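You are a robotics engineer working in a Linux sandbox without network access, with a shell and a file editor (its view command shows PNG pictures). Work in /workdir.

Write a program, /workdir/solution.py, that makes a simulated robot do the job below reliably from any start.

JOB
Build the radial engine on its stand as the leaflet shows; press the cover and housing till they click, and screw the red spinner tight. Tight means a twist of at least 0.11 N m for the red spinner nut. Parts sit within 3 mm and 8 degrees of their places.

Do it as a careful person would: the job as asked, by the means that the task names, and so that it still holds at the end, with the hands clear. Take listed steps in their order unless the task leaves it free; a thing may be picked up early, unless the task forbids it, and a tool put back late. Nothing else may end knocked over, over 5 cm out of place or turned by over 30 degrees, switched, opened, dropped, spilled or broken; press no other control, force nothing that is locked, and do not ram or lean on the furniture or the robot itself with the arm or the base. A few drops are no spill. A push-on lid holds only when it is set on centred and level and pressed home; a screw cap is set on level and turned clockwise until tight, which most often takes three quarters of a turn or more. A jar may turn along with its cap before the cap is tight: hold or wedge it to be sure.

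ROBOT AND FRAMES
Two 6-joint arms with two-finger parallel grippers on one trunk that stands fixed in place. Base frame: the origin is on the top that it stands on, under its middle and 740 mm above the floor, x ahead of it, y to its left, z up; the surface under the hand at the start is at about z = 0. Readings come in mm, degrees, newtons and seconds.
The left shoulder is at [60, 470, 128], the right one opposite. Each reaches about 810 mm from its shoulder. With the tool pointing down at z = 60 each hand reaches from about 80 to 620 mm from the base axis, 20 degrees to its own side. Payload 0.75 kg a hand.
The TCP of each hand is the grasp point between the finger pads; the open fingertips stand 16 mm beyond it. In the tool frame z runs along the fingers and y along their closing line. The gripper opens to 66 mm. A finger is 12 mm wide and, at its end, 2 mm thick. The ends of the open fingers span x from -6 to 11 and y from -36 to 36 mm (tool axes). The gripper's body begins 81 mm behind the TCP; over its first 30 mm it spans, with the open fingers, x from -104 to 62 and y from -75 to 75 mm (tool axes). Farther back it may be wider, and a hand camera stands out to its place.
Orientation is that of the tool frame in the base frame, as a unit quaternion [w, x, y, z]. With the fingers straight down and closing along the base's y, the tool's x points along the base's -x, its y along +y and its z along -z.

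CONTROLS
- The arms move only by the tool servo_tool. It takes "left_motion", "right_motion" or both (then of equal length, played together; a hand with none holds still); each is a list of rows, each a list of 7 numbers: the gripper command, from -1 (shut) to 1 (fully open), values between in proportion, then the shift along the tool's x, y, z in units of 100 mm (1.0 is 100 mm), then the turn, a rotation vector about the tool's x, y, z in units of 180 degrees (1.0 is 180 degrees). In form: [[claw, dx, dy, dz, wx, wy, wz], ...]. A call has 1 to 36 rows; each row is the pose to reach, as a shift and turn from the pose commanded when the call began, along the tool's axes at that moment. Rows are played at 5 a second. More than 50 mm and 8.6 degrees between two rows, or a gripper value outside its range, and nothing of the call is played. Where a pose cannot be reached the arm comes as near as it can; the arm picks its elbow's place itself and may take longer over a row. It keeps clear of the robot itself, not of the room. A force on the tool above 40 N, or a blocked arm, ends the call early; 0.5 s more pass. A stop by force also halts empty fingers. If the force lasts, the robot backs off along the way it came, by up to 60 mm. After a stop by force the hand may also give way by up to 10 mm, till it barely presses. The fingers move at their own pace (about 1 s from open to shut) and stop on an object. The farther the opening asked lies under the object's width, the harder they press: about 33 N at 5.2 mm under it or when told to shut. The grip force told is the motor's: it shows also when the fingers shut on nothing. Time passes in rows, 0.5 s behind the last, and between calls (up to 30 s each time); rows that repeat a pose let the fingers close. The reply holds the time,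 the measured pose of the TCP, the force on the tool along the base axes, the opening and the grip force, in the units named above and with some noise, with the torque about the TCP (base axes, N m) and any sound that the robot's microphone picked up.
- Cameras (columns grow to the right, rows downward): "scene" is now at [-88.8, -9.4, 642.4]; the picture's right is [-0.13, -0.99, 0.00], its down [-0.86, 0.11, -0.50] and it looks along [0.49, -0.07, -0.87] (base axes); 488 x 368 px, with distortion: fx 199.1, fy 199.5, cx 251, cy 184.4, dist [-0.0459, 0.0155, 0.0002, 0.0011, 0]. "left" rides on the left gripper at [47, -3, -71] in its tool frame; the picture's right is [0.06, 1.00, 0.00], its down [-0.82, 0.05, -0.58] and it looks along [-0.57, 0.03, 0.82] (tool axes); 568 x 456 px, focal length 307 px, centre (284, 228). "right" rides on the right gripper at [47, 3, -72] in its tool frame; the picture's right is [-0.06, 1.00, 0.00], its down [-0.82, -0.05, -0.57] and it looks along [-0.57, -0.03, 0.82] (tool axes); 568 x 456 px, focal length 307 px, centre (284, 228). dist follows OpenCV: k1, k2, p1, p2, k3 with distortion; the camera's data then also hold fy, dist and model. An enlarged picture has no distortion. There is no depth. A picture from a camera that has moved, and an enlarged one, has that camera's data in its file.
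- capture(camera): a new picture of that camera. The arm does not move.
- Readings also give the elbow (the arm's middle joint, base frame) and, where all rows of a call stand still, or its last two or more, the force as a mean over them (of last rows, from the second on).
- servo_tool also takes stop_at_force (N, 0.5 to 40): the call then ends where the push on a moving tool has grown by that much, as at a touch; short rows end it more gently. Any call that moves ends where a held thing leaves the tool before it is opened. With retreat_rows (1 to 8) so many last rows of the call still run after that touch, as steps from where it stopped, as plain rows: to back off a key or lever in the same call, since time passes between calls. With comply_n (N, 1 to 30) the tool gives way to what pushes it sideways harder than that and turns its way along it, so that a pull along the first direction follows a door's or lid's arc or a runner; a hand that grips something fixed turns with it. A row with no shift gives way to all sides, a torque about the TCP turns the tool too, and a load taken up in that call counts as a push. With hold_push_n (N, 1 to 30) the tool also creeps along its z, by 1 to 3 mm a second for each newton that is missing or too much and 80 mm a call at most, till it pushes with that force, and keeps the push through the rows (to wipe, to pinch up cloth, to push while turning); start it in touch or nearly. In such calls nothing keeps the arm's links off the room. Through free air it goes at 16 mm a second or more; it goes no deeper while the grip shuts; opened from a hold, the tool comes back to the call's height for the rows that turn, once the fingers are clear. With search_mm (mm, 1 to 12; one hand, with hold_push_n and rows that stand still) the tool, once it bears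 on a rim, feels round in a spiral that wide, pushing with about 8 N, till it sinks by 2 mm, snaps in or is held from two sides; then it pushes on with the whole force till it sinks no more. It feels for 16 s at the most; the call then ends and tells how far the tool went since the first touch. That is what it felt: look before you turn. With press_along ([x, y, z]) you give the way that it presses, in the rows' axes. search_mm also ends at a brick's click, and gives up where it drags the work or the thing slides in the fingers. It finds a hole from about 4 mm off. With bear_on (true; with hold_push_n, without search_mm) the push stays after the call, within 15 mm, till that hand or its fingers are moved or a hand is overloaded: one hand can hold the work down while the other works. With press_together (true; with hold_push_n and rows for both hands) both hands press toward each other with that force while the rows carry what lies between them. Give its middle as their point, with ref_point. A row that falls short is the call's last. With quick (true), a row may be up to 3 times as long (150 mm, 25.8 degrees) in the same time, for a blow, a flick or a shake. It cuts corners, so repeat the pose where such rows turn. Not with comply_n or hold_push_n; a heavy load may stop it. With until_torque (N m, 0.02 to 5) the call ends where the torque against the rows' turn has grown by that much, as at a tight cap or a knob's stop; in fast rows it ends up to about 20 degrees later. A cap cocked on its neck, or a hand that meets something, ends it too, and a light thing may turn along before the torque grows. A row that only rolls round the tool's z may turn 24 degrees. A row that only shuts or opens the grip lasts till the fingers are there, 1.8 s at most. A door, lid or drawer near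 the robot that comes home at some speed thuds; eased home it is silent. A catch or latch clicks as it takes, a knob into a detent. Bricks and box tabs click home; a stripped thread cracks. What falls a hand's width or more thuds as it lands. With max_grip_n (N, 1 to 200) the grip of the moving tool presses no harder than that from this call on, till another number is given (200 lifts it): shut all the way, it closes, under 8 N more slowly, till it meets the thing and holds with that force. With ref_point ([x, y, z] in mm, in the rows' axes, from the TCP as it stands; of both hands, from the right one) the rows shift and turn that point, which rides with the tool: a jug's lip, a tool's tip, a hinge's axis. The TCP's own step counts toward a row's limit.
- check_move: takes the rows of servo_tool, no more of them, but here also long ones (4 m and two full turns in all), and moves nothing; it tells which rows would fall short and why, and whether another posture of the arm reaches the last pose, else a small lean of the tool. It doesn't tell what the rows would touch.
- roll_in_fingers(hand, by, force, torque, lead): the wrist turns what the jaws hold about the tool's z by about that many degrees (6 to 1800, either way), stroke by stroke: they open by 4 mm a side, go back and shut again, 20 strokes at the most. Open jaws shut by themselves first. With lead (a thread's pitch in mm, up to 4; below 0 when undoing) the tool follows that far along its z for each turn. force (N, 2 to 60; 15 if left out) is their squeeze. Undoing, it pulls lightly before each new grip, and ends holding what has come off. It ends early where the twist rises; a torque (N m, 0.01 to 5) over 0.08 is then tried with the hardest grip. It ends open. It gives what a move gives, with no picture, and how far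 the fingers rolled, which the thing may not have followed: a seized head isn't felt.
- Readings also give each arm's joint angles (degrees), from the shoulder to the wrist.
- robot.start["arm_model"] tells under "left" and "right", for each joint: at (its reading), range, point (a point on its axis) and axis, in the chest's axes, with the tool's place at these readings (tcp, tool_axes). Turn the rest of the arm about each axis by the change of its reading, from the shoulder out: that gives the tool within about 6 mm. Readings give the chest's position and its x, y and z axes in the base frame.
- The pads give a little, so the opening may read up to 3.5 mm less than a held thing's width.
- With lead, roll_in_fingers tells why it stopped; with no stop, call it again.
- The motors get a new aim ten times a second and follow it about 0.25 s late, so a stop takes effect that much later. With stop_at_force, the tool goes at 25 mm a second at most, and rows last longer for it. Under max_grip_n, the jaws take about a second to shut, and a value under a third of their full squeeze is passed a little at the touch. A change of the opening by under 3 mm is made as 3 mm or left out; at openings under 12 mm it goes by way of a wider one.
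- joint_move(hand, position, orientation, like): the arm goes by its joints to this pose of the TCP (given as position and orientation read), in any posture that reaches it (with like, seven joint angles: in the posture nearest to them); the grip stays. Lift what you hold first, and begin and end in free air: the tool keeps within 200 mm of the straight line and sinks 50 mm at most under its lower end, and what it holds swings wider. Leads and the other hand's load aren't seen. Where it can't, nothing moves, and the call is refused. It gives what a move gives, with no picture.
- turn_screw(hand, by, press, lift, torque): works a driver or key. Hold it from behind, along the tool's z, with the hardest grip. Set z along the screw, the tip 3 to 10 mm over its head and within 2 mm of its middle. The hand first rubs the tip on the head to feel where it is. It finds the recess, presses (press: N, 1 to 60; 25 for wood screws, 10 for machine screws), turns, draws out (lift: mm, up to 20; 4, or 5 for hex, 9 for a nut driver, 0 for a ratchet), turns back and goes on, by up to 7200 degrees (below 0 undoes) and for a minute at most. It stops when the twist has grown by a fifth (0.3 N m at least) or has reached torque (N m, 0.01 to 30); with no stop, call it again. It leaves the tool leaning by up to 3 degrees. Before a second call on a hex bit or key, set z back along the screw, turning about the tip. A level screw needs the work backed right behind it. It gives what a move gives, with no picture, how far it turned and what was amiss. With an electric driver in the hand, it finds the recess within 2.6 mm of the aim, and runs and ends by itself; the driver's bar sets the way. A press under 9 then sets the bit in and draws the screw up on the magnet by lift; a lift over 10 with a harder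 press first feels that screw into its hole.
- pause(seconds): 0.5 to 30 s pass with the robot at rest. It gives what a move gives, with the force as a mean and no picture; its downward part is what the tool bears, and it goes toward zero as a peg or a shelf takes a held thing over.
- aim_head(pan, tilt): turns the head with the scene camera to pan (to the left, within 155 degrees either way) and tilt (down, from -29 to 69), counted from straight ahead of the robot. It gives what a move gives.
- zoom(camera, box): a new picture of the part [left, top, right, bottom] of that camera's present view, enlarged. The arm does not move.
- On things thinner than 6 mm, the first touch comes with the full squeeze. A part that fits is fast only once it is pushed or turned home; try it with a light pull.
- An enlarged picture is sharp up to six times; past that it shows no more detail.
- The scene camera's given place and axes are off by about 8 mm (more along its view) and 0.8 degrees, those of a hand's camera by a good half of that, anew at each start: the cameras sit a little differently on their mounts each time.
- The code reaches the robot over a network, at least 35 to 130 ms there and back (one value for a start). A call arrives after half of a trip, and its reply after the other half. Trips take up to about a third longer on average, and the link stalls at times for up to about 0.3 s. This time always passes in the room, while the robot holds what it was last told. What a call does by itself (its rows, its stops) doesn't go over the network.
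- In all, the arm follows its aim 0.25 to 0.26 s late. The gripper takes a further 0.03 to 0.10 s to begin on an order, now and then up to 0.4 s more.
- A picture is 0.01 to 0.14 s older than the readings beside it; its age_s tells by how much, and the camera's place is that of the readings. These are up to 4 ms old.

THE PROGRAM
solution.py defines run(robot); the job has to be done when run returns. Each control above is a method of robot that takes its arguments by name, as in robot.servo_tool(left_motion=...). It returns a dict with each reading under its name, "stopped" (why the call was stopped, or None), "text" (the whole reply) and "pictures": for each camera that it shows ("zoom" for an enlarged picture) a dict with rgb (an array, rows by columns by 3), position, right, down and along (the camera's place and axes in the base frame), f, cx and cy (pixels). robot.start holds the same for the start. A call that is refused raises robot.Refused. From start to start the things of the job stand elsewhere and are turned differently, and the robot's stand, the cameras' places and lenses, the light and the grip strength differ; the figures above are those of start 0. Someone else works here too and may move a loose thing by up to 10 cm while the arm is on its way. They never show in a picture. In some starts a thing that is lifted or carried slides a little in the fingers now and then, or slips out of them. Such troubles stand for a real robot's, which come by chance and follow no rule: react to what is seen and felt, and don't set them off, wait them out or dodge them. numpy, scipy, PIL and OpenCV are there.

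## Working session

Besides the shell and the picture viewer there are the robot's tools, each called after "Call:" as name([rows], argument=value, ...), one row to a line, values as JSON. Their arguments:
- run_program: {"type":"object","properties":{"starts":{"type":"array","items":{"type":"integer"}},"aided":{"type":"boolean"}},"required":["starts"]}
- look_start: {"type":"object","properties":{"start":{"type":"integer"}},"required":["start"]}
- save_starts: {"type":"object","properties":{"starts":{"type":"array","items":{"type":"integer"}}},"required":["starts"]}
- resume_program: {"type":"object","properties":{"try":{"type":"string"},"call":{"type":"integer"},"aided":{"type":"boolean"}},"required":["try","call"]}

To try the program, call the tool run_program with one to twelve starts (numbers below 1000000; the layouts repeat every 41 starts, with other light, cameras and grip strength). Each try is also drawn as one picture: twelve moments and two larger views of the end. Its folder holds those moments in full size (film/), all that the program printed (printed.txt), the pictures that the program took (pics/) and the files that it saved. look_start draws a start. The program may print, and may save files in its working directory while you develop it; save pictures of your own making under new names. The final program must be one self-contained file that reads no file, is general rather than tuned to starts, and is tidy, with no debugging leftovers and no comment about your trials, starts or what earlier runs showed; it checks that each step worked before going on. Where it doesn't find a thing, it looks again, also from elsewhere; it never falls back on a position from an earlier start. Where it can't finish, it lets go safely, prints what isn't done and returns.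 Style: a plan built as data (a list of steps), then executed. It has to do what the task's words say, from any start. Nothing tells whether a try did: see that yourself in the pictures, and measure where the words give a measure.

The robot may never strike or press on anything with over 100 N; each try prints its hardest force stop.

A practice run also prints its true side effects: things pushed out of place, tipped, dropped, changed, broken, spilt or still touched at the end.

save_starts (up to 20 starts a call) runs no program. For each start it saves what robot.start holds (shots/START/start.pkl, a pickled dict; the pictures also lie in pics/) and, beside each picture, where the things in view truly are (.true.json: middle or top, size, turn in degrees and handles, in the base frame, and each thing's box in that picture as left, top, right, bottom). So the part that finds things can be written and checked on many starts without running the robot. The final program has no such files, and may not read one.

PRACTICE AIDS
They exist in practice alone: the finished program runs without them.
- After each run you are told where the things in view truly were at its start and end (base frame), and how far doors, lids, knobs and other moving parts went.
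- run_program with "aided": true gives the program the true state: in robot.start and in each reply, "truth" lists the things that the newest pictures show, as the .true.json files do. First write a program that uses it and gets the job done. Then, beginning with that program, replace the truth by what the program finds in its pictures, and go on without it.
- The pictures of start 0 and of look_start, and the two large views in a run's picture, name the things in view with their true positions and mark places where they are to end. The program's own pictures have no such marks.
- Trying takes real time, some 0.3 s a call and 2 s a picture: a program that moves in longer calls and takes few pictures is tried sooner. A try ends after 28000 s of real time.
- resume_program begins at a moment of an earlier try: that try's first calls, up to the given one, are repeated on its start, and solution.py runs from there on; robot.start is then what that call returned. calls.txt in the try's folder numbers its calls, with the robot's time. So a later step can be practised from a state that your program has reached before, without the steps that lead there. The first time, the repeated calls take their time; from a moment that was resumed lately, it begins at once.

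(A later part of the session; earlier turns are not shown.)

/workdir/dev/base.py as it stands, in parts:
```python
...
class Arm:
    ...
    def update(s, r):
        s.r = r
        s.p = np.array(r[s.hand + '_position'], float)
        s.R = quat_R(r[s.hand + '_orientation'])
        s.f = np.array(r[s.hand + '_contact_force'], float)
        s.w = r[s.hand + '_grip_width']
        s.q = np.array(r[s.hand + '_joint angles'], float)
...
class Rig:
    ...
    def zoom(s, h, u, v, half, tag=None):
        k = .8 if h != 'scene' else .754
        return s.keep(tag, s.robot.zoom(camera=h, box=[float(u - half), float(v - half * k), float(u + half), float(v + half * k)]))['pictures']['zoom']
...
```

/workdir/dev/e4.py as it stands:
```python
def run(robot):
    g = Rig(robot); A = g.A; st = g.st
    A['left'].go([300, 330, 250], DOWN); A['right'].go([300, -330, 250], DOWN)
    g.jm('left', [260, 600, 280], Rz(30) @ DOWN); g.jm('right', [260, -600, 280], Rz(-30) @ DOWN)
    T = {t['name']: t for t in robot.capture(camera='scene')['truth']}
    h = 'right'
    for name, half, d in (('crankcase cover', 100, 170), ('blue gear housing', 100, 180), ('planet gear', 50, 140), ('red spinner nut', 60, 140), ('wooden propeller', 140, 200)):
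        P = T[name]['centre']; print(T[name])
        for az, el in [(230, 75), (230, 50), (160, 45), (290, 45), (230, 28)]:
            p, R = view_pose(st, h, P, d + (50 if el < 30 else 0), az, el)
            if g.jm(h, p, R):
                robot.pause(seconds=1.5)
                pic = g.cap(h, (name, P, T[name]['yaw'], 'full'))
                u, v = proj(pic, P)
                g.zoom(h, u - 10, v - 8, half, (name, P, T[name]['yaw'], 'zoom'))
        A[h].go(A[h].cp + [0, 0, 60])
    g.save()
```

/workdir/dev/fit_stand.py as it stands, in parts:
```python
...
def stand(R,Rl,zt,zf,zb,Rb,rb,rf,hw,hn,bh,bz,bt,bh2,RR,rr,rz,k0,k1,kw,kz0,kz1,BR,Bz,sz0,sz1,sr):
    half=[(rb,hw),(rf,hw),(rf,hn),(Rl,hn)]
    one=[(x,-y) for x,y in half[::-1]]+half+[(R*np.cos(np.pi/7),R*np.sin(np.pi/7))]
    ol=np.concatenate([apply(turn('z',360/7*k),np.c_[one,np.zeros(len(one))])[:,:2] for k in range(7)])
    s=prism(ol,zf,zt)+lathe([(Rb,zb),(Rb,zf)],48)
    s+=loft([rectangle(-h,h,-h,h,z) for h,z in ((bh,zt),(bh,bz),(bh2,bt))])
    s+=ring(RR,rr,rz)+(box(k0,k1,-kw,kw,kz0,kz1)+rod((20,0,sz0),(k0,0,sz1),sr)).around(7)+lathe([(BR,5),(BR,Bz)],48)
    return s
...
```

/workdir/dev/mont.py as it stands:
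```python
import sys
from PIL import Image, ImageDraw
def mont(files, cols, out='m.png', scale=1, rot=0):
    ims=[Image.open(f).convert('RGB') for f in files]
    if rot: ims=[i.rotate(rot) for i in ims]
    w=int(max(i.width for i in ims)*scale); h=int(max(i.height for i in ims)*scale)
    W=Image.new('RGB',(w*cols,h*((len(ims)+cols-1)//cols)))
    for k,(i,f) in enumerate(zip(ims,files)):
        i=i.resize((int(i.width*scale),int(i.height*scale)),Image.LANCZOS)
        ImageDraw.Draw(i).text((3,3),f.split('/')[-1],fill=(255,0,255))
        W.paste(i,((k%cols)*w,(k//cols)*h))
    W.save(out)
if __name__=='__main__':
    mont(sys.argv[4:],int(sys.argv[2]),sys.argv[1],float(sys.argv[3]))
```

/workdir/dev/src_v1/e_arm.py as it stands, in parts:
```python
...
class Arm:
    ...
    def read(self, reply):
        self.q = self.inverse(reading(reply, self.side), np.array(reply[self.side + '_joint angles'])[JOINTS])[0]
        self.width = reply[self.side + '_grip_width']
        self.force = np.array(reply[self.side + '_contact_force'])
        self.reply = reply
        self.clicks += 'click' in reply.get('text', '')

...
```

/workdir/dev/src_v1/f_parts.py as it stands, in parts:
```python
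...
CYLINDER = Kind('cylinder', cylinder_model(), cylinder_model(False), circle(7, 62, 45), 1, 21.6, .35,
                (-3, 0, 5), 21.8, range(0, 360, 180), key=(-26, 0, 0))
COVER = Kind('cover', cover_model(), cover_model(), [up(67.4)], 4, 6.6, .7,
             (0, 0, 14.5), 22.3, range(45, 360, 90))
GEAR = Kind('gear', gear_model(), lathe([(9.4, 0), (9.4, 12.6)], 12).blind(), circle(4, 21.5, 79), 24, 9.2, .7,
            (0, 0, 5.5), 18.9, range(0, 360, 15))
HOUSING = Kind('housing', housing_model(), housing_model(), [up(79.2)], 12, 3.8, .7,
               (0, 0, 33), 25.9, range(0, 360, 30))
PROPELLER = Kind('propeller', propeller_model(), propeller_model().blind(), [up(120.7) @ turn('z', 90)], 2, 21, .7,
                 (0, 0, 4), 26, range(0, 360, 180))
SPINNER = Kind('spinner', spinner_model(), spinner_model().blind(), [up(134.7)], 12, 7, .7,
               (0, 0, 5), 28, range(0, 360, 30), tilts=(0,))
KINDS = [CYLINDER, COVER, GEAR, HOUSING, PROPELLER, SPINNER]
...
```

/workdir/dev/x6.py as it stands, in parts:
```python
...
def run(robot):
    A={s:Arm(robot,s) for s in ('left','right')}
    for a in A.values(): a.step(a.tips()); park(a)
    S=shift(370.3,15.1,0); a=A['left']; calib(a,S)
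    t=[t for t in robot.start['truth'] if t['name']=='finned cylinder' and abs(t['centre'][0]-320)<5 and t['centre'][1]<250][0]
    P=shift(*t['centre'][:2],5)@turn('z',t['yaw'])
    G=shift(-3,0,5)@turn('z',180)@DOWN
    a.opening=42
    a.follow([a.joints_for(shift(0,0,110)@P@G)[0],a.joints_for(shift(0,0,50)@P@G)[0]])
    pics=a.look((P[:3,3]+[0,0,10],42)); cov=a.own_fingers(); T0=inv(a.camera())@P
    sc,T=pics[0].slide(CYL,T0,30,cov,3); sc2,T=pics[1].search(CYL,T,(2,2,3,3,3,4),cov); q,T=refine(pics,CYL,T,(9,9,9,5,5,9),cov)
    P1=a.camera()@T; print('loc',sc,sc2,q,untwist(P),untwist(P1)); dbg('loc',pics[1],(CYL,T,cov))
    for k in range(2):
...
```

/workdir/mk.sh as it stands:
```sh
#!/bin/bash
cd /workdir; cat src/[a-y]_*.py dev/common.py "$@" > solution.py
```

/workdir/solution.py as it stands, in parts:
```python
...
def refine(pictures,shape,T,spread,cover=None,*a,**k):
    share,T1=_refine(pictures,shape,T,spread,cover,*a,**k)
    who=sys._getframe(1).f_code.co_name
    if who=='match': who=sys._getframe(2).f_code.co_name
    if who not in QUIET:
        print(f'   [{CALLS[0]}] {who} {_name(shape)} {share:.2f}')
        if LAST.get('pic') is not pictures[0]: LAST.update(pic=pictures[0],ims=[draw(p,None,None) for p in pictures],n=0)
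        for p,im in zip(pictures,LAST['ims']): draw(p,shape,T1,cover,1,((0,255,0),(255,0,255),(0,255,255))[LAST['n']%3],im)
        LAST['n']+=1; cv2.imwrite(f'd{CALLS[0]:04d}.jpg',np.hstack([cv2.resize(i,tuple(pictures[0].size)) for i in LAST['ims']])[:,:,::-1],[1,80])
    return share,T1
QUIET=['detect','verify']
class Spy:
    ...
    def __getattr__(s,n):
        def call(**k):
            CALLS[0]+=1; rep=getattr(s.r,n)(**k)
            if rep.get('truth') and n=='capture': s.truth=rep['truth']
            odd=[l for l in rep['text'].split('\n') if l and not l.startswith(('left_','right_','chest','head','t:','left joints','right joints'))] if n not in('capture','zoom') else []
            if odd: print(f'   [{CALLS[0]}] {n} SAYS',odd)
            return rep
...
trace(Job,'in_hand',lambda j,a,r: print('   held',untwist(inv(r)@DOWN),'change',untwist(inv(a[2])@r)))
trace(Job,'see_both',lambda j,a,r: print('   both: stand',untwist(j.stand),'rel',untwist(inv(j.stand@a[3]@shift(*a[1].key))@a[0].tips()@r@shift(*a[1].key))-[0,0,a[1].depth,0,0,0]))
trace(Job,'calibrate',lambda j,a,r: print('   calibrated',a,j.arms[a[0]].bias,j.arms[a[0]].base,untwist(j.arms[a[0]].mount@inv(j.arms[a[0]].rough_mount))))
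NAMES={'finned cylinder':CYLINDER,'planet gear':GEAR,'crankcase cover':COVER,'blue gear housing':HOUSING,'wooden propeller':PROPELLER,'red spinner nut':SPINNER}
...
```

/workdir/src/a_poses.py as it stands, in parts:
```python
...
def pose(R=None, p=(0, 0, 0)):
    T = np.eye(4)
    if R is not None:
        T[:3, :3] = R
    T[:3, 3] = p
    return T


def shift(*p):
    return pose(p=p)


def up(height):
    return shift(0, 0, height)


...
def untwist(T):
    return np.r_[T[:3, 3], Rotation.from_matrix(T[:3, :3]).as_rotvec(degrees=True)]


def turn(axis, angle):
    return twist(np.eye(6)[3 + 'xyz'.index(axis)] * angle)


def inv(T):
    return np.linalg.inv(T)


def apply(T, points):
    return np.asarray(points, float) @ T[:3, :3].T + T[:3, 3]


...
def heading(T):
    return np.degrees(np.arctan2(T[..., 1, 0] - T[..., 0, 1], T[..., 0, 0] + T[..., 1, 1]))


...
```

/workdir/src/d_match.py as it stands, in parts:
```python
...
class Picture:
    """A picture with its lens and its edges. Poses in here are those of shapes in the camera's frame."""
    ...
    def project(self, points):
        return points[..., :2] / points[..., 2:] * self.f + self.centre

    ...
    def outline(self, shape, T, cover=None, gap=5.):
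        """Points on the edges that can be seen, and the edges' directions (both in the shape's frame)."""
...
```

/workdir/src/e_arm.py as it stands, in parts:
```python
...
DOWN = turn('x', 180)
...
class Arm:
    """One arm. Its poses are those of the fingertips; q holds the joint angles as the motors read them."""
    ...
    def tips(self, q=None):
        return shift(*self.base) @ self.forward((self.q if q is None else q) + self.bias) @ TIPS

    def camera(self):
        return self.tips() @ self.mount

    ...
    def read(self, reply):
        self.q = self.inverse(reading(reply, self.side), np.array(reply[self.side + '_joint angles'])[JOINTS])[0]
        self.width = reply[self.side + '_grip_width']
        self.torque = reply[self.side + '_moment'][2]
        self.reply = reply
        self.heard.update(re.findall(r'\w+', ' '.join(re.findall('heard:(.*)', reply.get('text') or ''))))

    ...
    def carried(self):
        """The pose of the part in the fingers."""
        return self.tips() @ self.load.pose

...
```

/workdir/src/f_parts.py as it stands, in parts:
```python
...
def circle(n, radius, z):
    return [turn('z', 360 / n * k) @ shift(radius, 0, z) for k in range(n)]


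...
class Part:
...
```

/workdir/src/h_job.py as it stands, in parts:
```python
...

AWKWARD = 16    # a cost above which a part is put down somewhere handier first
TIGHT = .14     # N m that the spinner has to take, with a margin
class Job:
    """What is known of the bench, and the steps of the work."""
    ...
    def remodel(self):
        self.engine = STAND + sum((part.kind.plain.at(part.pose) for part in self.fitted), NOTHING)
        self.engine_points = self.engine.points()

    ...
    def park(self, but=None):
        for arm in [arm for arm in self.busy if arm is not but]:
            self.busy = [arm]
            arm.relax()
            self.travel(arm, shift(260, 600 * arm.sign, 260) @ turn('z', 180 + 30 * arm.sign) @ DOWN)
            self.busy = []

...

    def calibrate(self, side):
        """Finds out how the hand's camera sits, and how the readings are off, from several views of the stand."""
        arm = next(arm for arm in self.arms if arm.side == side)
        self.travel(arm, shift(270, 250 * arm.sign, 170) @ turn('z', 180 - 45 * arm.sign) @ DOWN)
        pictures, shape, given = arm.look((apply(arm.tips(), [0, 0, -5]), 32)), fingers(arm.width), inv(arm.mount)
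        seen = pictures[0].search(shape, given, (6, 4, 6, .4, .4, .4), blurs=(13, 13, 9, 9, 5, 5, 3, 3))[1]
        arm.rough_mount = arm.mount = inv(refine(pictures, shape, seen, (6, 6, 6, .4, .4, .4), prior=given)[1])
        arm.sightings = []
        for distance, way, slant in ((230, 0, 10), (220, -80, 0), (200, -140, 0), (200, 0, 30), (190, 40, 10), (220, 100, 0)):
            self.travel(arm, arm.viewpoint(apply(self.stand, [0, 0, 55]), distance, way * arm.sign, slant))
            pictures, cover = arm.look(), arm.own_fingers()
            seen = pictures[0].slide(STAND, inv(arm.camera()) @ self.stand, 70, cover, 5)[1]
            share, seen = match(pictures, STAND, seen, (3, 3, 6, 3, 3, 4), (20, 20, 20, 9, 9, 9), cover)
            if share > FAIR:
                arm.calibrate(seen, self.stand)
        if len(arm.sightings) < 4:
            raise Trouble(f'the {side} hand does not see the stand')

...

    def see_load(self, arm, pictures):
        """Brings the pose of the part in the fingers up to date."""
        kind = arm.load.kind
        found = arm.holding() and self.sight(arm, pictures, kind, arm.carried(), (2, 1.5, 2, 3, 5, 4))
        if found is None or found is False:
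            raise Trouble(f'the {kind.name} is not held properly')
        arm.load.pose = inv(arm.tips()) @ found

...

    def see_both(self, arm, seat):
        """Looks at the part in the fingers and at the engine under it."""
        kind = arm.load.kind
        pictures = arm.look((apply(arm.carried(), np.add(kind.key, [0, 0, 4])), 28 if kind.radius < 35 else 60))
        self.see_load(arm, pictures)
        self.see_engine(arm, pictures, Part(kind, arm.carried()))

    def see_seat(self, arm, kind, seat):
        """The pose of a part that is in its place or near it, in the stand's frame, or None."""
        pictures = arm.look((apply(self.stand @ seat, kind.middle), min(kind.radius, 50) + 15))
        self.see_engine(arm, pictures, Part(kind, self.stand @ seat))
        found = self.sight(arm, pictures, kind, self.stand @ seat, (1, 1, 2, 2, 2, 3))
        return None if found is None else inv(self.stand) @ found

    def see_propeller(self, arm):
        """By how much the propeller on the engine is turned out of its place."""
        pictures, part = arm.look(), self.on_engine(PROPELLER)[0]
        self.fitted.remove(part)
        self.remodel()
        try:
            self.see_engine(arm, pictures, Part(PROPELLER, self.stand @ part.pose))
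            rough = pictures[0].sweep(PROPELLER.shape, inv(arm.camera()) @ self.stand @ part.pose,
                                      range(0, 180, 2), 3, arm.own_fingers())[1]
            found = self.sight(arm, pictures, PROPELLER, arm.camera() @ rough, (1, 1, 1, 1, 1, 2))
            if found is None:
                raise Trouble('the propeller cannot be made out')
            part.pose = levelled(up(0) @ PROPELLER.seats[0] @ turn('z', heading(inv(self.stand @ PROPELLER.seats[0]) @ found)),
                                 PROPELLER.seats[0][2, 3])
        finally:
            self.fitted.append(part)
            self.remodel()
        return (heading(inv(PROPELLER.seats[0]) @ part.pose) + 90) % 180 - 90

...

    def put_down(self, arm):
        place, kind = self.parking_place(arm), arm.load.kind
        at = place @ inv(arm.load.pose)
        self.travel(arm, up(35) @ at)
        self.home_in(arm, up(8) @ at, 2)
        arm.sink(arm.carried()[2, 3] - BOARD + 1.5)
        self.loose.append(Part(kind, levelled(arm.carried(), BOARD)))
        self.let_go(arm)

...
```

View /workdir/m.png

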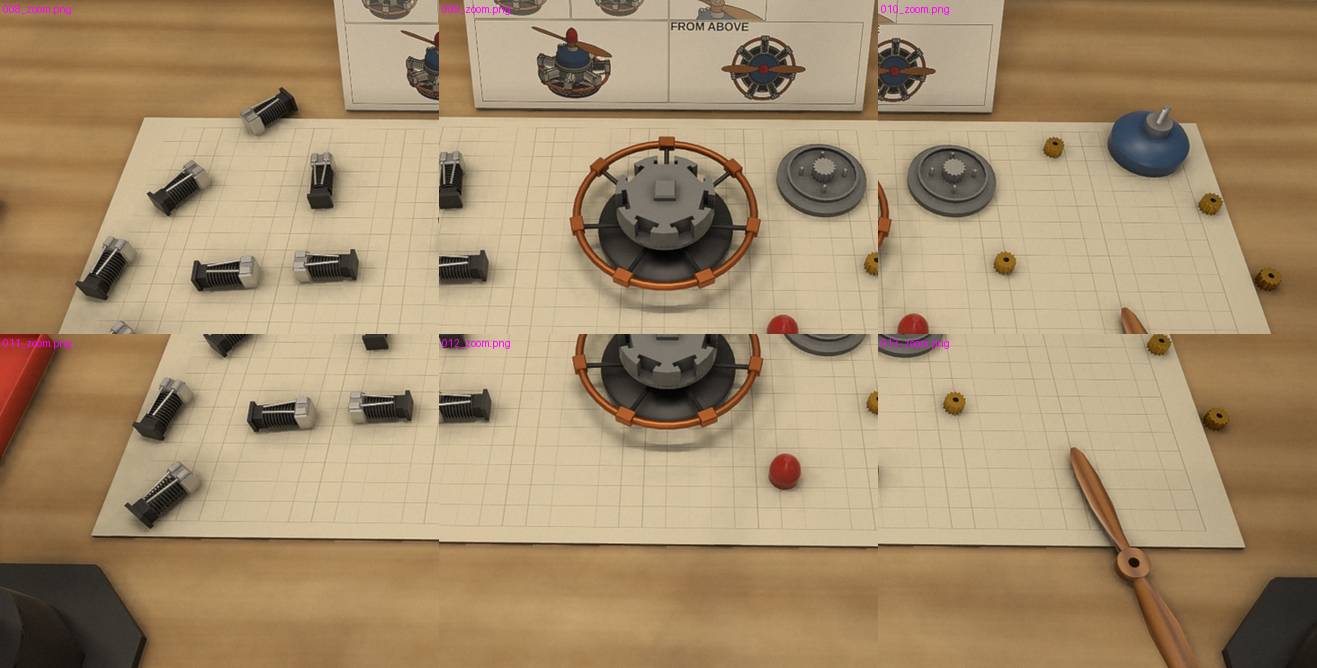

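```bash
cd /workdir && cat > src/g_survey.py <<'EOF'
# ---------------------------------------------------------------- finding things with the scene camera

def panorama(robot, tilt):
    """The bench in one sharp picture, pieced together from enlarged ones."""
    robot.aim_head(pan=0, tilt=tilt)
    whole = robot.capture(camera='scene')['pictures']['scene']
    f, cx, cy, canvas = 880, 830, 290, np.zeros((700, 1660, 3), np.uint8)
    for u, v in [(u, v) for u in (-.72, .72, -.24, .24) for v in (-.145, .27)]:
        box = np.tile([whole['cx'], whole['cy']], 2) + whole['f'] * np.array([u - .29, v - .22, u + .29, v + .22])
        tile = robot.zoom(camera='scene', box=box.tolist())['pictures']['zoom']
        k = f / tile['f']
        move = np.array([[k, 0, cx - .5 - k * (tile['cx'] - .5)], [0, k, cy - .5 - k * (tile['cy'] - .5)]])
        cv2.warpAffine(tile['rgb'], move, canvas.shape[1::-1], canvas, cv2.INTER_LINEAR, cv2.BORDER_TRANSPARENT)
    return Picture({**whole, 'rgb': canvas, 'f': f, 'cx': cx, 'cy': cy})


EOF
python3 - <<'EOF'
import re
s=open('src/h_job.py').read()
s=s.replace('''    def calibrate(self, side):
''','''    def survey(self):
        """Looks over the bench for the stand and for the loose parts."""
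        self.park()
        picture = panorama(self.robot, 56)

    def calibrate(self, side):
''',1)
open('src/h_job.py','w').write(s)
EOF
cat > dev/common.py <<'EOF'
import pickle,time,os,sys,functools,json,builtins,traceback
np.set_printoptions(precision=2,suppress=True,linewidth=200)
CALLS=[0]; LAST={}; CLOCK=[0.]; QUIET=['detect','verify','find_parts']; LOG=[]
def log(*a):
    if not LOG: LOG.append(open('log.txt','w'))
    builtins.print(f'[{CALLS[0]}]',*a,file=LOG[0],flush=True)
def print(*a):
    log(*a)
    if not str(a[0]).startswith('  '): builtins.print(f'[{CALLS[0]}]',*a)
def draw(pic,shape,T,cover=None,scale=1,col=(0,255,0),im=None,gamma=.7):
    if im is None:
        im=cv2.resize(pic.rgb,None,fx=scale,fy=scale,interpolation=cv2.INTER_CUBIC); im=(255*(im/255.)**gamma).astype(np.uint8)
    if shape is None: return im
    P,D=pic.outline(shape,T,cover,gap=5/scale)
    for u in pic.project(apply(T,P))*scale: cv2.circle(im,(int(u[0]*8-4),int(u[1]*8-4)),4,col,-1,cv2.LINE_AA,3)
    return im
def _name(shape):
    for k in KINDS:
        if shape is k.shape: return k.name
    return 'stand'
_match=match
def match(pictures,shape,T,spread,give,cover=None,*a,**k):
    share,T1=_match(pictures,shape,T,spread,give,cover,*a,**k)
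    who=sys._getframe(1).f_code.co_name
    if who=='sight': who=sys._getframe(2).f_code.co_name
    if who not in QUIET and pictures[0].size[0]<1000:
        log(f'      {who} {_name(shape)} {share:.2f}')
        if LAST.get('pic') is not pictures[0]: LAST.update(pic=pictures[0],ims=[draw(p,None,None) for p in pictures],n=0)
        for p,im in zip(pictures,LAST['ims']): draw(p,shape,T1,cover,1,((0,255,0),(255,0,255),(0,255,255))[LAST['n']%3],im)
        LAST['n']+=1; cv2.imwrite(f'd{CALLS[0]:04d}.jpg',np.hstack([cv2.resize(i,tuple(pictures[0].size)) for i in LAST['ims']])[:,:,::-1],[1,80])
    return share,T1
class Spy:
    def __init__(s,robot): s.r=robot; s.start=robot.start; s.Refused=robot.Refused; s.truth=robot.start.get('truth')
    def __getattr__(s,n):
        def call(**k):
            CALLS[0]+=1
            try: rep=getattr(s.r,n)(**k)
            except s.Refused as e:
                CALLS[0]-=1; log('REFUSED',n,e); raise
            CLOCK[0]=rep.get('t',CLOCK[0])
            if rep.get('truth') and n=='capture': s.truth=rep['truth']
            odd=[l for l in rep['text'].split('\n') if l and not l.startswith(('left_','right_','chest','head','t:','left joints','right joints'))] if n not in('capture','zoom') else []
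            if odd: log(f'   {n} SAYS',odd)
            return rep
        return call
def trace(cls,name,fmt=None):
    f=getattr(cls,name)
    @functools.wraps(f)
    def g(self,*a,**k):
        r=f(self,*a,**k); fmt(self,a,r); return r
    setattr(cls,name,g)
    for i,st in enumerate(PLAN):
        if st[1] is f: PLAN[i]=(st[0],g,*st[2:])
def force(arm): return np.array(arm.reply[arm.side+'_contact_force'])
trace(Arm,'grip',lambda arm,a,r: log('   grip',a,arm.width))
trace(Arm,'push',lambda arm,a,r: log('   push',a,arm.tips()[:3,3],force(arm)))
trace(Arm,'roll',lambda arm,a,r: log('   roll',a,r,arm.q[5].round(1),arm.torque,arm.tips()[2,3].round(1)))
trace(Arm,'sink',lambda arm,a,r: log('   sink',np.round(a,1),force(arm),'load z',arm.carried()[2,3].round(1) if arm.load else ''))
trace(Job,'home_in',lambda j,a,r: log('   home_in',untwist(inv(a[1])@a[0].tips()),force(a[0])))
trace(Job,'choose',lambda j,a,r: log('  CHOOSE',a[0].name,untwist(r[0].pose),'seat',round(float(heading(r[1]))),j.arms[r[2][0]].side,'grasp',a[0].headings[r[2][1]//len(a[0].tilts)],a[0].tilts[r[2][1]%len(a[0].tilts)]))
trace(Job,'see_load',lambda j,a,r: log('   held',untwist(inv(a[0].load.pose)@DOWN),a[0].width))
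def _rel(j,arm,seat):
    k=arm.load.kind; return untwist(inv(j.stand@seat@shift(*k.key))@arm.carried()@shift(*k.key))
trace(Job,'see_both',lambda j,a,r: log('   both: stand',untwist(j.stand),'rel',_rel(j,*a)))
trace(Job,'line_up',lambda j,a,r: log('   lined up',_rel(j,a[0],inv(j.stand)@a[1])))
trace(Job,'see_seat',lambda j,a,r: log('   seat',None if r is None else untwist(inv(a[2])@r)))
trace(Job,'see_propeller',lambda j,a,r: log('   propeller',r))
trace(Job,'put_down',lambda j,a,r: print('put down',j.loose[-1].kind.name,untwist(j.loose[-1].pose)))
def _arm(j,s): return j.arms[s=='right']
trace(Job,'calibrate',lambda j,a,r: log('   calibrated',a,_arm(j,a[0]).bias,_arm(j,a[0]).base,untwist(_arm(j,a[0]).mount@inv(_arm(j,a[0]).rough_mount))))
_panorama=panorama
def panorama(robot,*a):
    p=_panorama(robot,*a); cv2.imwrite(f'pan{CALLS[0]:04d}.png',p.rgb[:,:,::-1])
    json.dump(dict(f=p.f,cx=p.centre[0],cy=p.centre[1],position=p.camera[:3,3].tolist(),right=p.camera[:3,0].tolist(),down=p.camera[:3,1].tolist(),along=p.camera[:3,2].tolist(),truth=robot.truth),open(f'pan{CALLS[0]:04d}.json','w'))
    return p
NAMES={'finned cylinder':CYLINDER,'planet gear':GEAR,'crankcase cover':COVER,'blue gear housing':HOUSING,'wooden propeller':PROPELLER,'red spinner nut':SPINNER}
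def true_parts(truth):
    out=[]
    for t in truth:
        if t['name'] in NAMES:
            k=NAMES[t['name']]; out.append(Part(k,shift(*t['centre'])@turn('z',t['yaw'])@up(-t['size'][2]/2)))
    return out
def _flat(p): return p and (p.kind.name,p.pose)
def _part(x): return x and Part({k.name:k for k in KINDS}[x[0]],x[1])
def save(job,step):
    st={k:v for k,v in job.__dict__.items() if k not in('robot','arms','busy','loose','fitted','engine','engine_points')}
    arms=[{**{k:v for k,v in a.__dict__.items() if k not in('robot','reply')},'load':_flat(a.load)} for a in job.arms]
    pickle.dump((st,arms,[a.side for a in job.busy],[_flat(p) for p in job.loose],[_flat(p) for p in job.fitted],CALLS[0],step),open(f's_{CALLS[0]}.pkl','wb'))
def load(robot,path):
    st,arms,busy,loose,fitted,CALLS[0],step=pickle.load(open(path,'rb')); job=Job.__new__(Job); job.__dict__.update(st); job.robot=robot; job.arms=[]
    for d in arms:
        a=Arm.__new__(Arm); a.__dict__.update(d); a.robot=robot; a.reply=robot.start; a.load=_part(a.load); job.arms.append(a)
    job.busy=[_arm(job,s) for s in busy]; job.loose=[_part(x) for x in loose]; job.fitted=[_part(x) for x in fitted]
    job.remodel(); return job,step
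_succeeds=succeeds; T0=time.time(); RESUME=None; STOP=None
class Halt(Exception): pass
def succeeds(job,action,*a):
    name=next((st[0] for st in PLAN if st[1] is action and tuple(st[2:])==a),action.__name__)
    if name==STOP: raise Halt
    save(job,name); log('STEP',name,'t',CLOCK[0],'real',round(time.time()-T0))
    r=_succeeds(job,action,*a)
    if not r: print('failed:',name)
    return r
_run=run; _Job=Job
def run(robot):
    robot=Spy(robot)
    if RESUME:
        job,step=load(robot,RESUME); names=[st[0] for st in PLAN]
        if step in names: del PLAN[:names.index(step)]
        _Job.__init__=lambda s,r: s.__dict__.update(job.__dict__)
    try: _run(robot)
    except Halt: pass
    except Exception: log(traceback.format_exc()); raise
    print('end t',CLOCK[0],'real',round(time.time()-T0))
EOF
cat > dev/aid.py <<'EOF'
def _survey(job):
    job.park(); panorama(job.robot,56)
    if job.stand is None: job.stand=shift(370.3,15.1,0)
    job.loose=[p for p in true_parts(job.robot.truth) if np.hypot(*(p.pose-job.stand)[:2,3])>100 or p.pose[2,3]<30]
    log('loose',len(job.loose))
Job.survey=_survey; PLAN[0]=(PLAN[0][0],_survey)
EOF
./mk.sh dev/aid.py && python3 -c "import solution; print(len(solution.PLAN))"
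```

```text
24
```

Call:
run_program(starts=[2], aided=true)

```text
start 2: the program ran to its end; ended at 823 s after 778 calls; force stops 0; side effects: none; picture: runs/032_start2/film.png
truly, at the start (base frame, mm): finned cylinder middle [517.0, 390.0, 17.0], turned 165.0 degrees; finned cylinder middle [437.0, 355.0, 18.0], turned 93.0 degrees; finned cylinder middle [436.0, 231.0, 18.0], turned -16.0 degrees; finned cylinder middle [471.0, 284.0, 18.0], turned -25.0 degrees; finned cylinder middle [325.0, 306.0, 18.0], turned 59.0 degrees; finned cylinder middle [387.0, 171.0, 18.0], turned -47.0 degrees; finned cylinder middle [245.0, 377.0, 18.0], turned 38.0 degrees; planet gear middle [484.0, -105.0, 12.0], turned -162.0 degrees; planet gear middle [516.0, -236.0, 12.0], turned 149.0 degrees; planet gear middle [350.0, -405.0, 12.0], turned -73.0 degrees; wooden propeller middle [212.0, -173.0, 12.0], turned -40.0 degrees; crankcase cover middle [445.0, -190.0, 18.0], turned -90.0 degrees; blue gear housing middle [438.0, -427.0, 35.0], turned 80.0 degrees; red spinner nut middle [194.0, -5.0, 21.0], turned 106.0 degrees; engine stand middle [372.0, 15.0, 40.0], turned -90.0 degrees; cream work board middle [355.0, 15.0, 3.0], turned -90.0 degrees
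truly, at the end (base frame, mm): finned cylinder middle [316.0, -9.0, 58.0], turned -155.0 degrees; finned cylinder middle [434.0, 16.0, 58.0], turned -1.0 degrees; finned cylinder middle [316.0, 44.0, 58.0], turned 154.0 degrees; finned cylinder middle [357.0, -43.0, 58.0], turned -104.0 degrees; finned cylinder middle [359.0, 77.0, 58.0], turned 102.0 degrees; finned cylinder middle [411.0, 65.0, 58.0], turned 50.0 degrees; finned cylinder middle [410.0, -32.0, 58.0], turned -52.0 degrees; wooden propeller middle [372.0, 17.0, 127.0], turned -88.0 degrees; crankcase cover middle [372.0, 17.0, 80.0], turned 177.0 degrees; blue gear housing middle [372.0, 17.0, 110.0], turned 96.0 degrees; red spinner nut middle [372.0, 17.0, 150.0], turned -100.0 degrees; grass pack middle [241.0, -655.0, 12.0], turned -91.0 degrees; putty pack middle [309.0, -655.0, 14.0], turned -90.0 degrees; pigment set middle [171.0, -668.0, 17.0], turned -92.0 degrees; red tray middle [300.0, 665.0, 14.0], turned -90.0 degrees; address label middle [330.0, -810.0, 75.0], turned -90.0 degrees
[744] The spinner took 0.17 N m.
[778] The engine is built.
[778] end t 822.9 real 1819
```

```bash
cd /workdir; grep STEP runs/032_start2/log.txt; ls runs/032_start2/pics | wc -l; awk '{print $4}' runs/032_start2/calls.txt | sort | uniq -c; sed -n '/start the spinner/,$p' runs/032_start2/log.txt | cut -c1-170
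```

```text
[0] STEP find the stand and the parts t 0.0 real 0
[14] STEP calibrate the right arm t 9.6 real 13
[29] STEP calibrate the left arm t 31.6 real 38
[46] STEP fit cylinder 1 t 58.4 real 69
[82] STEP fit cylinder 2 t 88.9 real 117
[112] STEP fit cylinder 3 t 116.5 real 162
[145] STEP fit cylinder 4 t 148.4 real 208
[185] STEP fit cylinder 5 t 181.3 real 264
[231] STEP fit cylinder 6 t 218.9 real 325
[265] STEP fit cylinder 7 t 247.3 real 369
[297] STEP set the cover on t 275.8 real 413
[331] STEP press the cover till it clicks t 311.7 real 466
[344] STEP fit gear 1 t 330.4 real 514
[379] STEP fit gear 2 t 362.0 real 568
[408] STEP fit gear 3 t 391.0 real 619
[438] STEP fit gear 4 t 424.0 real 684
[536] STEP set the housing on t 499.1 real 937
[589] STEP press the housing till it clicks t 548.9 real 1045
[602] STEP put the propeller on t 573.2 real 1101
[634] STEP start the spinner on its thread t 604.5 real 1170
[671] STEP screw the spinner tight t 655.0 real 1293
[748] STEP press the housing till it clicks t 779.3 real 1754
[748] STEP set the propeller straight t 779.3 real 1754
[776] STEP take the hands away t 817.1 real 1814
480
      1 aim_head
    125 capture
    385 joint_move
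    155 servo_tool
    112 zoom
[634] STEP start the spinner on its thread t 604.5 real 1170
[634]   CHOOSE spinner [194.   -5.    5.5   0.    0.  106. ] seat 0 left grasp 0 0
[639]       locate spinner 0.86
[639]   CHOOSE spinner [194.17  -6.51   6.34  -0.41  -0.17 106.12] seat 0 left grasp 0 0
[643]    home_in [-0.21 -0.39  0.03  0.05  0.12 -0.11] [ 0.1 -1.4  2.9]
[645]    grip (0,) 25.7
[649]       see_load spinner 0.76
[649]    held [  -1.03   -3.64    1.89   -0.18    0.04 -106.5 ] 25.7
[657]    home_in [ 0.25  0.29  0.24 -0.09  0.12  0.11] [ 1.7 -4.1  3.4]
[659]       see_load spinner 0.66
[659]    held [  -1.02   -3.61    1.85   -0.14   -0.05 -106.92] 25.7
[659]       see_engine stand 0.73
[659]    both: stand [372.52  15.42   2.3   -0.01  -0.14   0.27] rel [ 0.47  0.93 14.74  0.11  0.14  0.37]
[661]    lined up [ 0.27  0.07  5.16 -0.43 -0.08  0.28]
[662]    sink [9.2] [ 2.7 -7.1  9.8] load z 141.3
[663]    roll (np.float64(319.0321692232102), 10) True -159.8 0.11 142.0
[665]       see_load spinner 0.58
[665]    held [  -1.03   -3.73    1.6     0.56   -0.04 -107.18] 25.7
[665]       see_engine stand 0.74
[665]    both: stand [372.05  15.77   0.51  -0.06   0.38   0.47] rel [-0.27  0.27  5.16 -0.31 -0.13 41.47]
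[667]    grip (35.7,) 35.6
[671]       see_engine stand 0.80
[671]       see_seat spinner 0.77
[671]    seat [ 0.02 -0.15  6.21  0.23  0.07 -3.19]
[671] STEP screw the spinner tight t 655.0 real 1293
[673]       see_engine stand 0.81
[675]    home_in [ 0.68 -0.3  -0.99 -0.18  0.24 -0.15] [ 0.  -1.6  3. ]
[678]       see_engine stand 0.62
[678]       see_seat spinner 0.69
[678]    seat [-0.06  0.1   1.4   0.14 -0.16 -1.6 ]
[679]    grip (48,) 47.7
[680]    roll (np.float64(-104.88473089535451), 22) True -50.4 -0.09 132.9
[681]    roll (np.float64(-105.21733026037276), 22) True 54.6 -0.07 134.6
[682]    roll (np.float64(-105.36924139798191), 22) True 159.7 -0.05 133.2
[684]    home_in [-0.08  0.7  -0.54 -0.09 -0.14  0.28] [ 1.5 -1.4  4. ]
[685]    grip (0,) 25.7
[686]    roll (np.float64(319.702971735294), 12) True -159.3 0.1 141.5
[687]    grip (48,) 47.7
[689]       see_engine stand 0.50
[689]       see_seat spinner 0.72
[689]    seat [-0.11  0.24 -0.25 -0.34 -0.06  3.08]
[689]    height 4.050002214386552 True 0.06
[690]    grip (48,) 47.7
[691]    roll (np.float64(-106.60503815579149), 22) True -54.3 -0.13 136.4
[692]    roll (np.float64(-107.14154159811865), 22) True 53.1 -0.1 137.0
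[693]    roll (np.float64(-106.87766777720043), 22) True 159.7 -0.11 135.2
[695]    home_in [-0.12  0.45  1.16  0.12 -0.16 -0.17] [-1.6  0.6  1.4]
[696]    grip (0,) 26.4
[697]    roll (np.float64(320.0581492261175), 12) True -159.5 0.1 139.1
[698]    grip (48,) 48.0
[700]       see_engine stand 0.47
[700]       see_engine stand 0.47
[700]       see_seat spinner 0.72
[700]    seat [-0.1   0.15  0.1  -0.25 -0.05 -1.27]
[700]    height 3.054505275543562 True 0.11
[701]    grip (48,) 48.0
[702]    roll (np.float64(-106.56345351619261), 22) True -54.0 -0.06 136.8
[703]    roll (np.float64(-107.01025017701413), 22) True 52.5 -0.1 133.9
[704]    roll (np.float64(-107.54159589776535), 22) True 160.1 -0.07 132.6
[706]    home_in [ 0.04 -0.74 -0.85  0.26  0.13 -0.01] [ 1.1 -1.9  3.9]
[707]    grip (0,) 26.4
[708]    roll (np.float64(320.1875060800514), 12) True -159.5 0.09 137.0
[709]    grip (48,) 48.4
[711]       see_engine stand 0.74
[711]       see_seat spinner 0.72
[711]    seat [-0.11  0.14 -0.02 -0.22 -0.13  0.99]
[711]    height 1.9322314889610652 True 0.09
[712]    grip (48,) 48.4
[713]    roll (np.float64(-106.59737437234558), 22) True -54.0 -0.09 135.3
[714]    roll (np.float64(-107.00121186905642), 22) True 52.8 -0.1 133.6
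[715]    roll (np.float64(-107.23039077881376), 22) True 159.9 -0.05 133.9
[717]    home_in [-0.04  0.27 -0.36 -0.21 -0.03 -0.13] [ 0.5 -2.6  4.5]
[718]    grip (0,) 26.7
[719]    roll (np.float64(319.96348730297905), 12) True -159.4 0.09 136.0
[720]    grip (48,) 47.7
[722]       see_engine stand 0.71
[722]       see_seat spinner 0.73
[722]    seat [-0.1   0.13  0.1  -0.13 -0.13 -2.5 ]
[722]    height 0.9325037647195984 True 0.09
[723]    grip (48,) 47.7
[724]    roll (np.float64(-106.54685655726418), 22) True -54.2 -0.1 135.3
[725]    roll (np.float64(-107.08985996462701), 22) True 53.0 -0.09 135.2
[726]    roll (np.float64(-107.04820013473238), 22) True 159.8 -0.12 133.5
[728]    home_in [-0.21 -0.19  1.3  -0.    0.05  0.02] [-4.7  4.5 -0.5]
[729]    grip (0,) 26.7
[730]    roll (np.float64(270.42609176868353), 12) True -110.1 0.24 132.9
[731]    grip (48,) 48.0
[733]       see_engine stand 0.67
[733]       see_seat spinner 0.75
[733]    seat [-0.11 -0.08 -0.07 -0.12 -0.14 -3.22]
[733]    height -0.07032033448211905 True 0.13
[734]    grip (48,) 48.0
[735]    roll (np.float64(-90.19341079695387), 22) True -21.1 -0.06 129.8
[736]    roll (np.float64(-90.5547932366048), 22) True 69.5 -0.14 130.0
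[737]    roll (np.float64(-90.48910684473577), 22) True 159.6 -0.09 131.6
[739]    home_in [-0.05 -0.03 -1.02  0.05 -0.05  0.1 ] [ 1.5 -2.3  3.3]
[740]    grip (0,) 25.7
[741]    push (10,) [373.    13.89 136.19] [ 5.2 -6.9 15.2]
[742]    roll (25, 3.2) True 135.4 0.3 135.6
[742]    twist 0.21 -0.612344645787914
[743]    roll (25, 3.2) True 110.2 0.22 135.3
[743]    twist 0.13 -0.8874789498078712
[744]    roll (25, 3.2) True 85.3 0.25 134.6
[744]    twist 0.16 -1.6092903608625306
[744] The spinner took 0.17 N m.
[746]    grip (36.4,) 36.6
[748] STEP press the housing till it clicks t 779.3 real 1754
[748] STEP set the propeller straight t 779.3 real 1754
[750]       see_engine stand 0.65
[750]       see_propeller propeller 0.87
[750]    propeller 79.34568432299181
[752]       see_engine stand 0.81
[754]    home_in [ 0.2   0.22 -0.75 -0.32  0.15  0.09] [ 0.8 -1.5  2.6]
[757]    grip (26,) 25.4
[759]    grip (35.4,) 35.6
[763]       see_engine stand 0.64
[763]       see_propeller propeller 0.93
[763]    propeller 41.10053267903703
[765]       see_engine stand 0.74
[767]    home_in [-0.44 -0.09  0.12 -0.2   0.02 -0.17] [ 1.2 -2.4  3.6]
[770]    grip (26,) 25.4
[772]    grip (35.4,) 35.6
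[776]       see_engine stand 0.66
[776]       see_propeller propeller 0.92
[776]    propeller 2.776097530301328
[776] STEP take the hands away t 817.1 real 1814
[778] The engine is built.
[778] end t 822.9 real 1819
```

View /workdir/runs/032_start2/film.png

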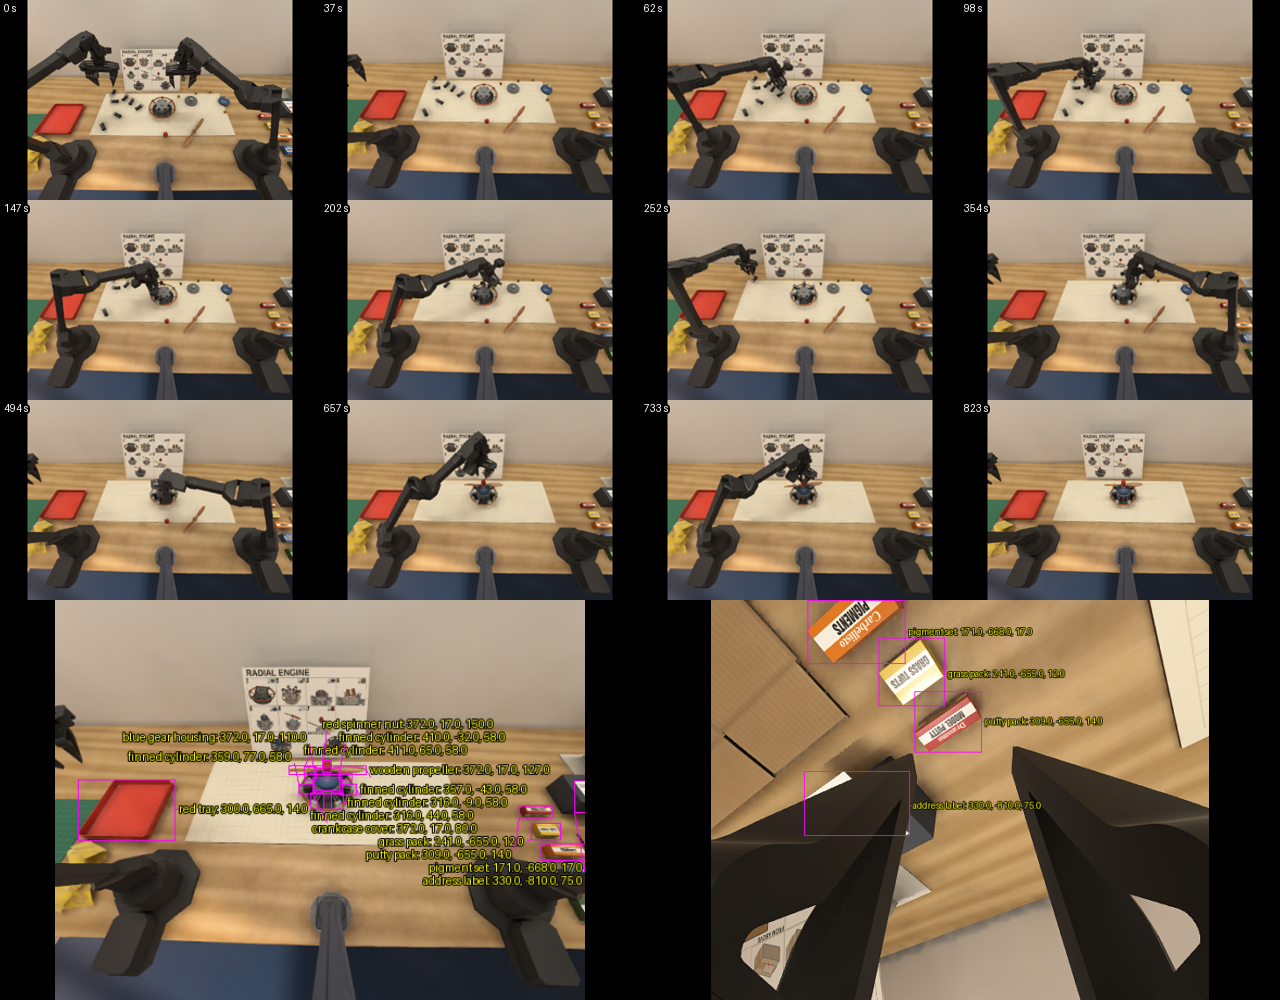

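```bash
cd /workdir && sed -n '/fit gear 4/,/press the housing/p' runs/032_start2/log.txt | grep -v "see_load\|see_engine" | cut -c1-150; grep -c "lined up" runs/032_start2/log.txt
```

```text
[438] STEP fit gear 4 t 424.0 real 684
[438]   CHOOSE gear [ 350.  -405.     5.5    0.     0.   -73. ] seat 0 right grasp 120 -18
[441]       locate gear 0.78
[441]   CHOOSE gear [ 350.15 -405.26    5.94   -3.81   -2.18  -90.77] seat 0 right grasp 120 -18
[445]    home_in [ 0.17  0.21 -0.16 -0.16  0.13 -0.27] [0.4 1.6 2.7]
[447]    grip (0,) 17.4
[451]    held [   0.63    0.53    2.64  -19.56   -3.7  -149.66] 17.4
[456]    home_in [-0.19  0.1   0.44  0.2   0.05 -0.3 ] [-0.2  1.1  2.7]
[458]    held [  -0.64   -0.18    4.08  -29.3    -6.35 -148.47] 17.4
[458]    both: stand [371.55  15.98  -0.3   -0.02  -0.38   0.07] rel [ 1.56  0.58 17.8   4.01 -6.65  0.33]
[462]    lined up [ 0.13 -0.68  4.18 -0.42  0.06 -0.14]
[463]    sink [8.2] [-3.5 -3.3  4.6] load z 86.9
[466]    held [   0.05    0.22    3.45  -23.3    -4.78 -149.49] 17.4
[466]    both: stand [371.68  16.06  -0.15  -0.09  -0.22  -0.01] rel [-0.82  0.5  15.9  -2.42  4.47  0.35]
[468]    lined up [-0.36 -0.38  4.14 -0.21  0.15 -0.29]
[469]    sink [8.1] [-0.4  1.8  2.3] load z 85.0
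[472]    held [   0.48    0.4     2.97  -20.45   -4.35 -150.07] 17.4
[472]    both: stand [371.64  15.53  -0.39  -0.17  -0.28   0.15] rel [-0.4  -0.76  3.76 -0.63  2.13  0.43]
[475]    held [   0.47    0.42    2.9   -20.49   -4.21 -150.05] 17.4
[475]    both: stand [371.45  15.67  -0.4   -0.11  -0.2    0.2 ] rel [-0.28 -0.98  3.34 -0.65  0.65  0.56]
[478]    held [   0.48    0.42    2.89  -20.47   -4.19 -150.02] 17.4
[478]    both: stand [371.64  15.7   -0.47  -0.14  -0.26   0.11] rel [-0.3  -0.98  3.31 -0.6   0.62  0.48]
[481]    held [   0.47    0.37    2.94  -20.43   -4.6  -150.21] 17.4
[481]    both: stand [371.46  16.12  -0.27  -0.04  -0.23   0.18] rel [-1.11 -1.32 17.23 -1.58  1.12  0.6 ]
[487]    lined up [-0.52 -0.24  3.77 -0.33 -0.25  0.14]
[488]    sink [7.8] [-3.6 -3.5  0.7] load z 83.5
[491]    held [   0.47    0.4     2.74  -21.01   -4.54 -150.1 ] 17.4
[491]    both: stand [371.68  15.73  -0.26  -0.21  -0.24   0.04] rel [-0.42 -0.73  3.18  0.17 -0.61  0.42]
[494]    held [  -0.66   -0.11    3.88  -30.16   -6.08 -148.68] 17.4
[494]    both: stand [371.74  15.86  -0.3   -0.12  -0.24   0.18] rel [ 1.1  -0.1   2.16  2.37 -6.39  0.35]
[497]    held [  -0.73   -0.17    3.39  -32.36   -7.17 -149.91] 17.4
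[497]    both: stand [371.91  16.23  -0.32  -0.11  -0.09   0.07] rel [ 0.4  -0.69  4.18  1.   -1.07  1.96]
[500]    held [  -0.7    -0.17    3.43  -32.13   -7.16 -150.18] 17.4
[500]    both: stand [371.72  16.41  -0.45  -0.1   -0.23   0.17] rel [-1.14 -0.92 17.04 -0.33 -0.39  2.18]
[502]    lined up [-0.06 -0.04  3.63 -0.46 -0.04  0.06]
[503]    sink [7.6] [-4.9 -7.3  1.6] load z 83.7
[506]    held [  -0.8    -0.33    3.18  -34.66   -8.06 -151.62] 17.4
[506]    both: stand [371.83  16.    -0.02  -0.24  -0.24   0.07] rel [ 0.37 -1.    3.8   1.38 -1.25  2.21]
[509]    held [  -0.86   -0.48    3.2   -35.77   -9.32 -152.52] 17.4
[509]    both: stand [371.8   15.91  -0.59  -0.21  -0.13   0.1 ] rel [ 0.09 -0.91  2.91  1.14 -0.17  1.35]
[512]    held [  -1.06   -0.55    3.09  -37.94   -9.23 -153.49] 17.1
[512]    both: stand [372.01  16.03  -0.57  -0.21  -0.2    0.22] rel [ 0.15 -0.96  2.64  0.3  -1.1   1.89]
[515]    held [  -0.98   -0.48    3.15  -37.03   -9.21 -153.83] 17.1
[515]    both: stand [372.2   16.09  -0.32  -0.1   -0.26   0.2 ] rel [-0.14 -0.68 15.8  -1.17 -0.08  1.71]
[517]    lined up [-0.18  0.01  3.77 -0.23 -0.15 -0.06]
[518]    sink [7.8] [-2.   0.   4.9] load z 88.7
[521]    held [  -1.01   -0.46    3.12  -37.2    -8.79 -153.79] 17.1
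[521]    both: stand [372.24  16.47  -0.18  -0.03  -0.25   0.27] rel [-1.87  0.33 16.53 -0.75  0.09  0.19]
[523]    lined up [-0.26 -0.05  3.33 -0.41 -0.05 -0.12]
[524]    sink [7.3] [-4.1 -6.4  1.2] load z 83.9
[527]    held [  -1.14   -0.53    3.03  -38.21   -8.95 -154.  ] 17.1
[527]    both: stand [372.21  16.23  -0.42  -0.14  -0.29   0.16] rel [ 0.06 -0.9   1.73  0.42 -0.74  0.77]
[530]    held [  -1.29   -0.62    3.09  -39.2    -9.11 -154.76] 17.1
[530]    both: stand [372.32  16.28  -0.46  -0.15  -0.3    0.15] rel [ 0.06 -0.85  1.54  0.42 -0.49  1.17]
[532]    grip (27.1,) 26.7
[536]       see_seat gear 0.89
[536]    seat [-0.22 -0.91 -0.1  -0.46  0.89  2.36]
[536] STEP set the housing on t 499.1 real 937
[536]   CHOOSE housing [ 438.  -427.     3.5    0.     0.    80. ] seat 0 right grasp 30 -10
[540]       locate housing 0.92
[540]   CHOOSE housing [ 438.5  -422.69    5.52    5.13   -4.54   79.96] seat 0 right grasp 30 -10
[544]    home_in [ 0.   -0.19 -0.42 -0.19  0.15  0.17] [1.2 1.1 2.5]
[546]    grip (0,) 24.2
[550]    held [ -0.2   -0.    32.16  -4.2   -9.32 -48.3 ] 24.2
[557]    home_in [ 0.28 -0.05 -0.22  0.12 -0.09 -0.02] [-0.1  1.2  2.3]
[559]    held [ -0.18   0.09  31.93  -4.18  -9.43 -48.18] 24.2
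[559]    both: stand [371.21  16.47   0.37   0.12   0.05   0.3 ] rel [-0.39 -0.76 13.88  0.21  0.51 -0.11]
[561]    lined up [-0.59 -0.03  4.61 -0.56  0.04  0.04]
[562]    sink [8.6] [ 0.7 -0.3  7.7] load z 84.2
[565]    held [ -0.26   0.07  31.82  -3.94  -8.55 -48.4 ] 24.2
[565]    both: stand [372.08  16.63   0.23   0.14  -0.12   0.4 ] rel [-1.13  1.5   8.76 -0.66 -0.61  0.16]
[567]    lined up [-0.7  -0.25  3.13 -0.34 -0.07 -0.06]
[568]    sink [7.1] [ 4.9  7.5 11.8] load z 84.4
[571]    held [ -0.25   0.02  31.71  -4.26  -8.73 -47.46] 24.2
[571]    both: stand [372.29  17.1    0.22   0.23  -0.13   0.38] rel [-1.59  0.41 10.06 -0.18 -0.   -0.89]
[573]    lined up [-0.56 -0.37  3.96 -0.45 -0.05 -0.15]
[574]    sink [8.] [-2.5 -1.3  6.9] load z 85.0
[577]    held [ -0.26   0.03  31.66  -4.29  -8.94 -46.98] 24.2
[577]    both: stand [371.98  16.66   0.04   0.09  -0.11   0.39] rel [-1.79 -0.34 11.39 -0.75  0.32 -0.67]
[579]    lined up [-0.69 -0.56  4.28 -0.48 -0.05 -0.21]
[580]    sink [8.3] [ -8.2 -10.3   1.8] load z 81.2
[583]    held [ -0.17   0.02  31.77  -4.29  -8.73 -47.33] 24.5
[583]    both: stand [371.75  16.48   0.06   0.19   0.02   0.36] rel [-0.12 -0.64  1.25 -0.01 -0.13  0.37]
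[585]    grip (34.5,) 34.4
[589]       see_seat housing 0.91
[589]    seat [-0.08 -0.27  1.54 -0.07 -0.04  0.18]
[589] STEP press the housing till it clicks t 548.9 real 1045
25
```

```bash
cd /workdir && echo "STOP='calibrate the right arm'" > dev/stop1.py && ./mk.sh dev/aid.py dev/stop1.py; rm -f m.png; python3 dev/mont.py m.png 1 0.8 runs/032_start2/pan0014.png
```

```text
(no output)
```

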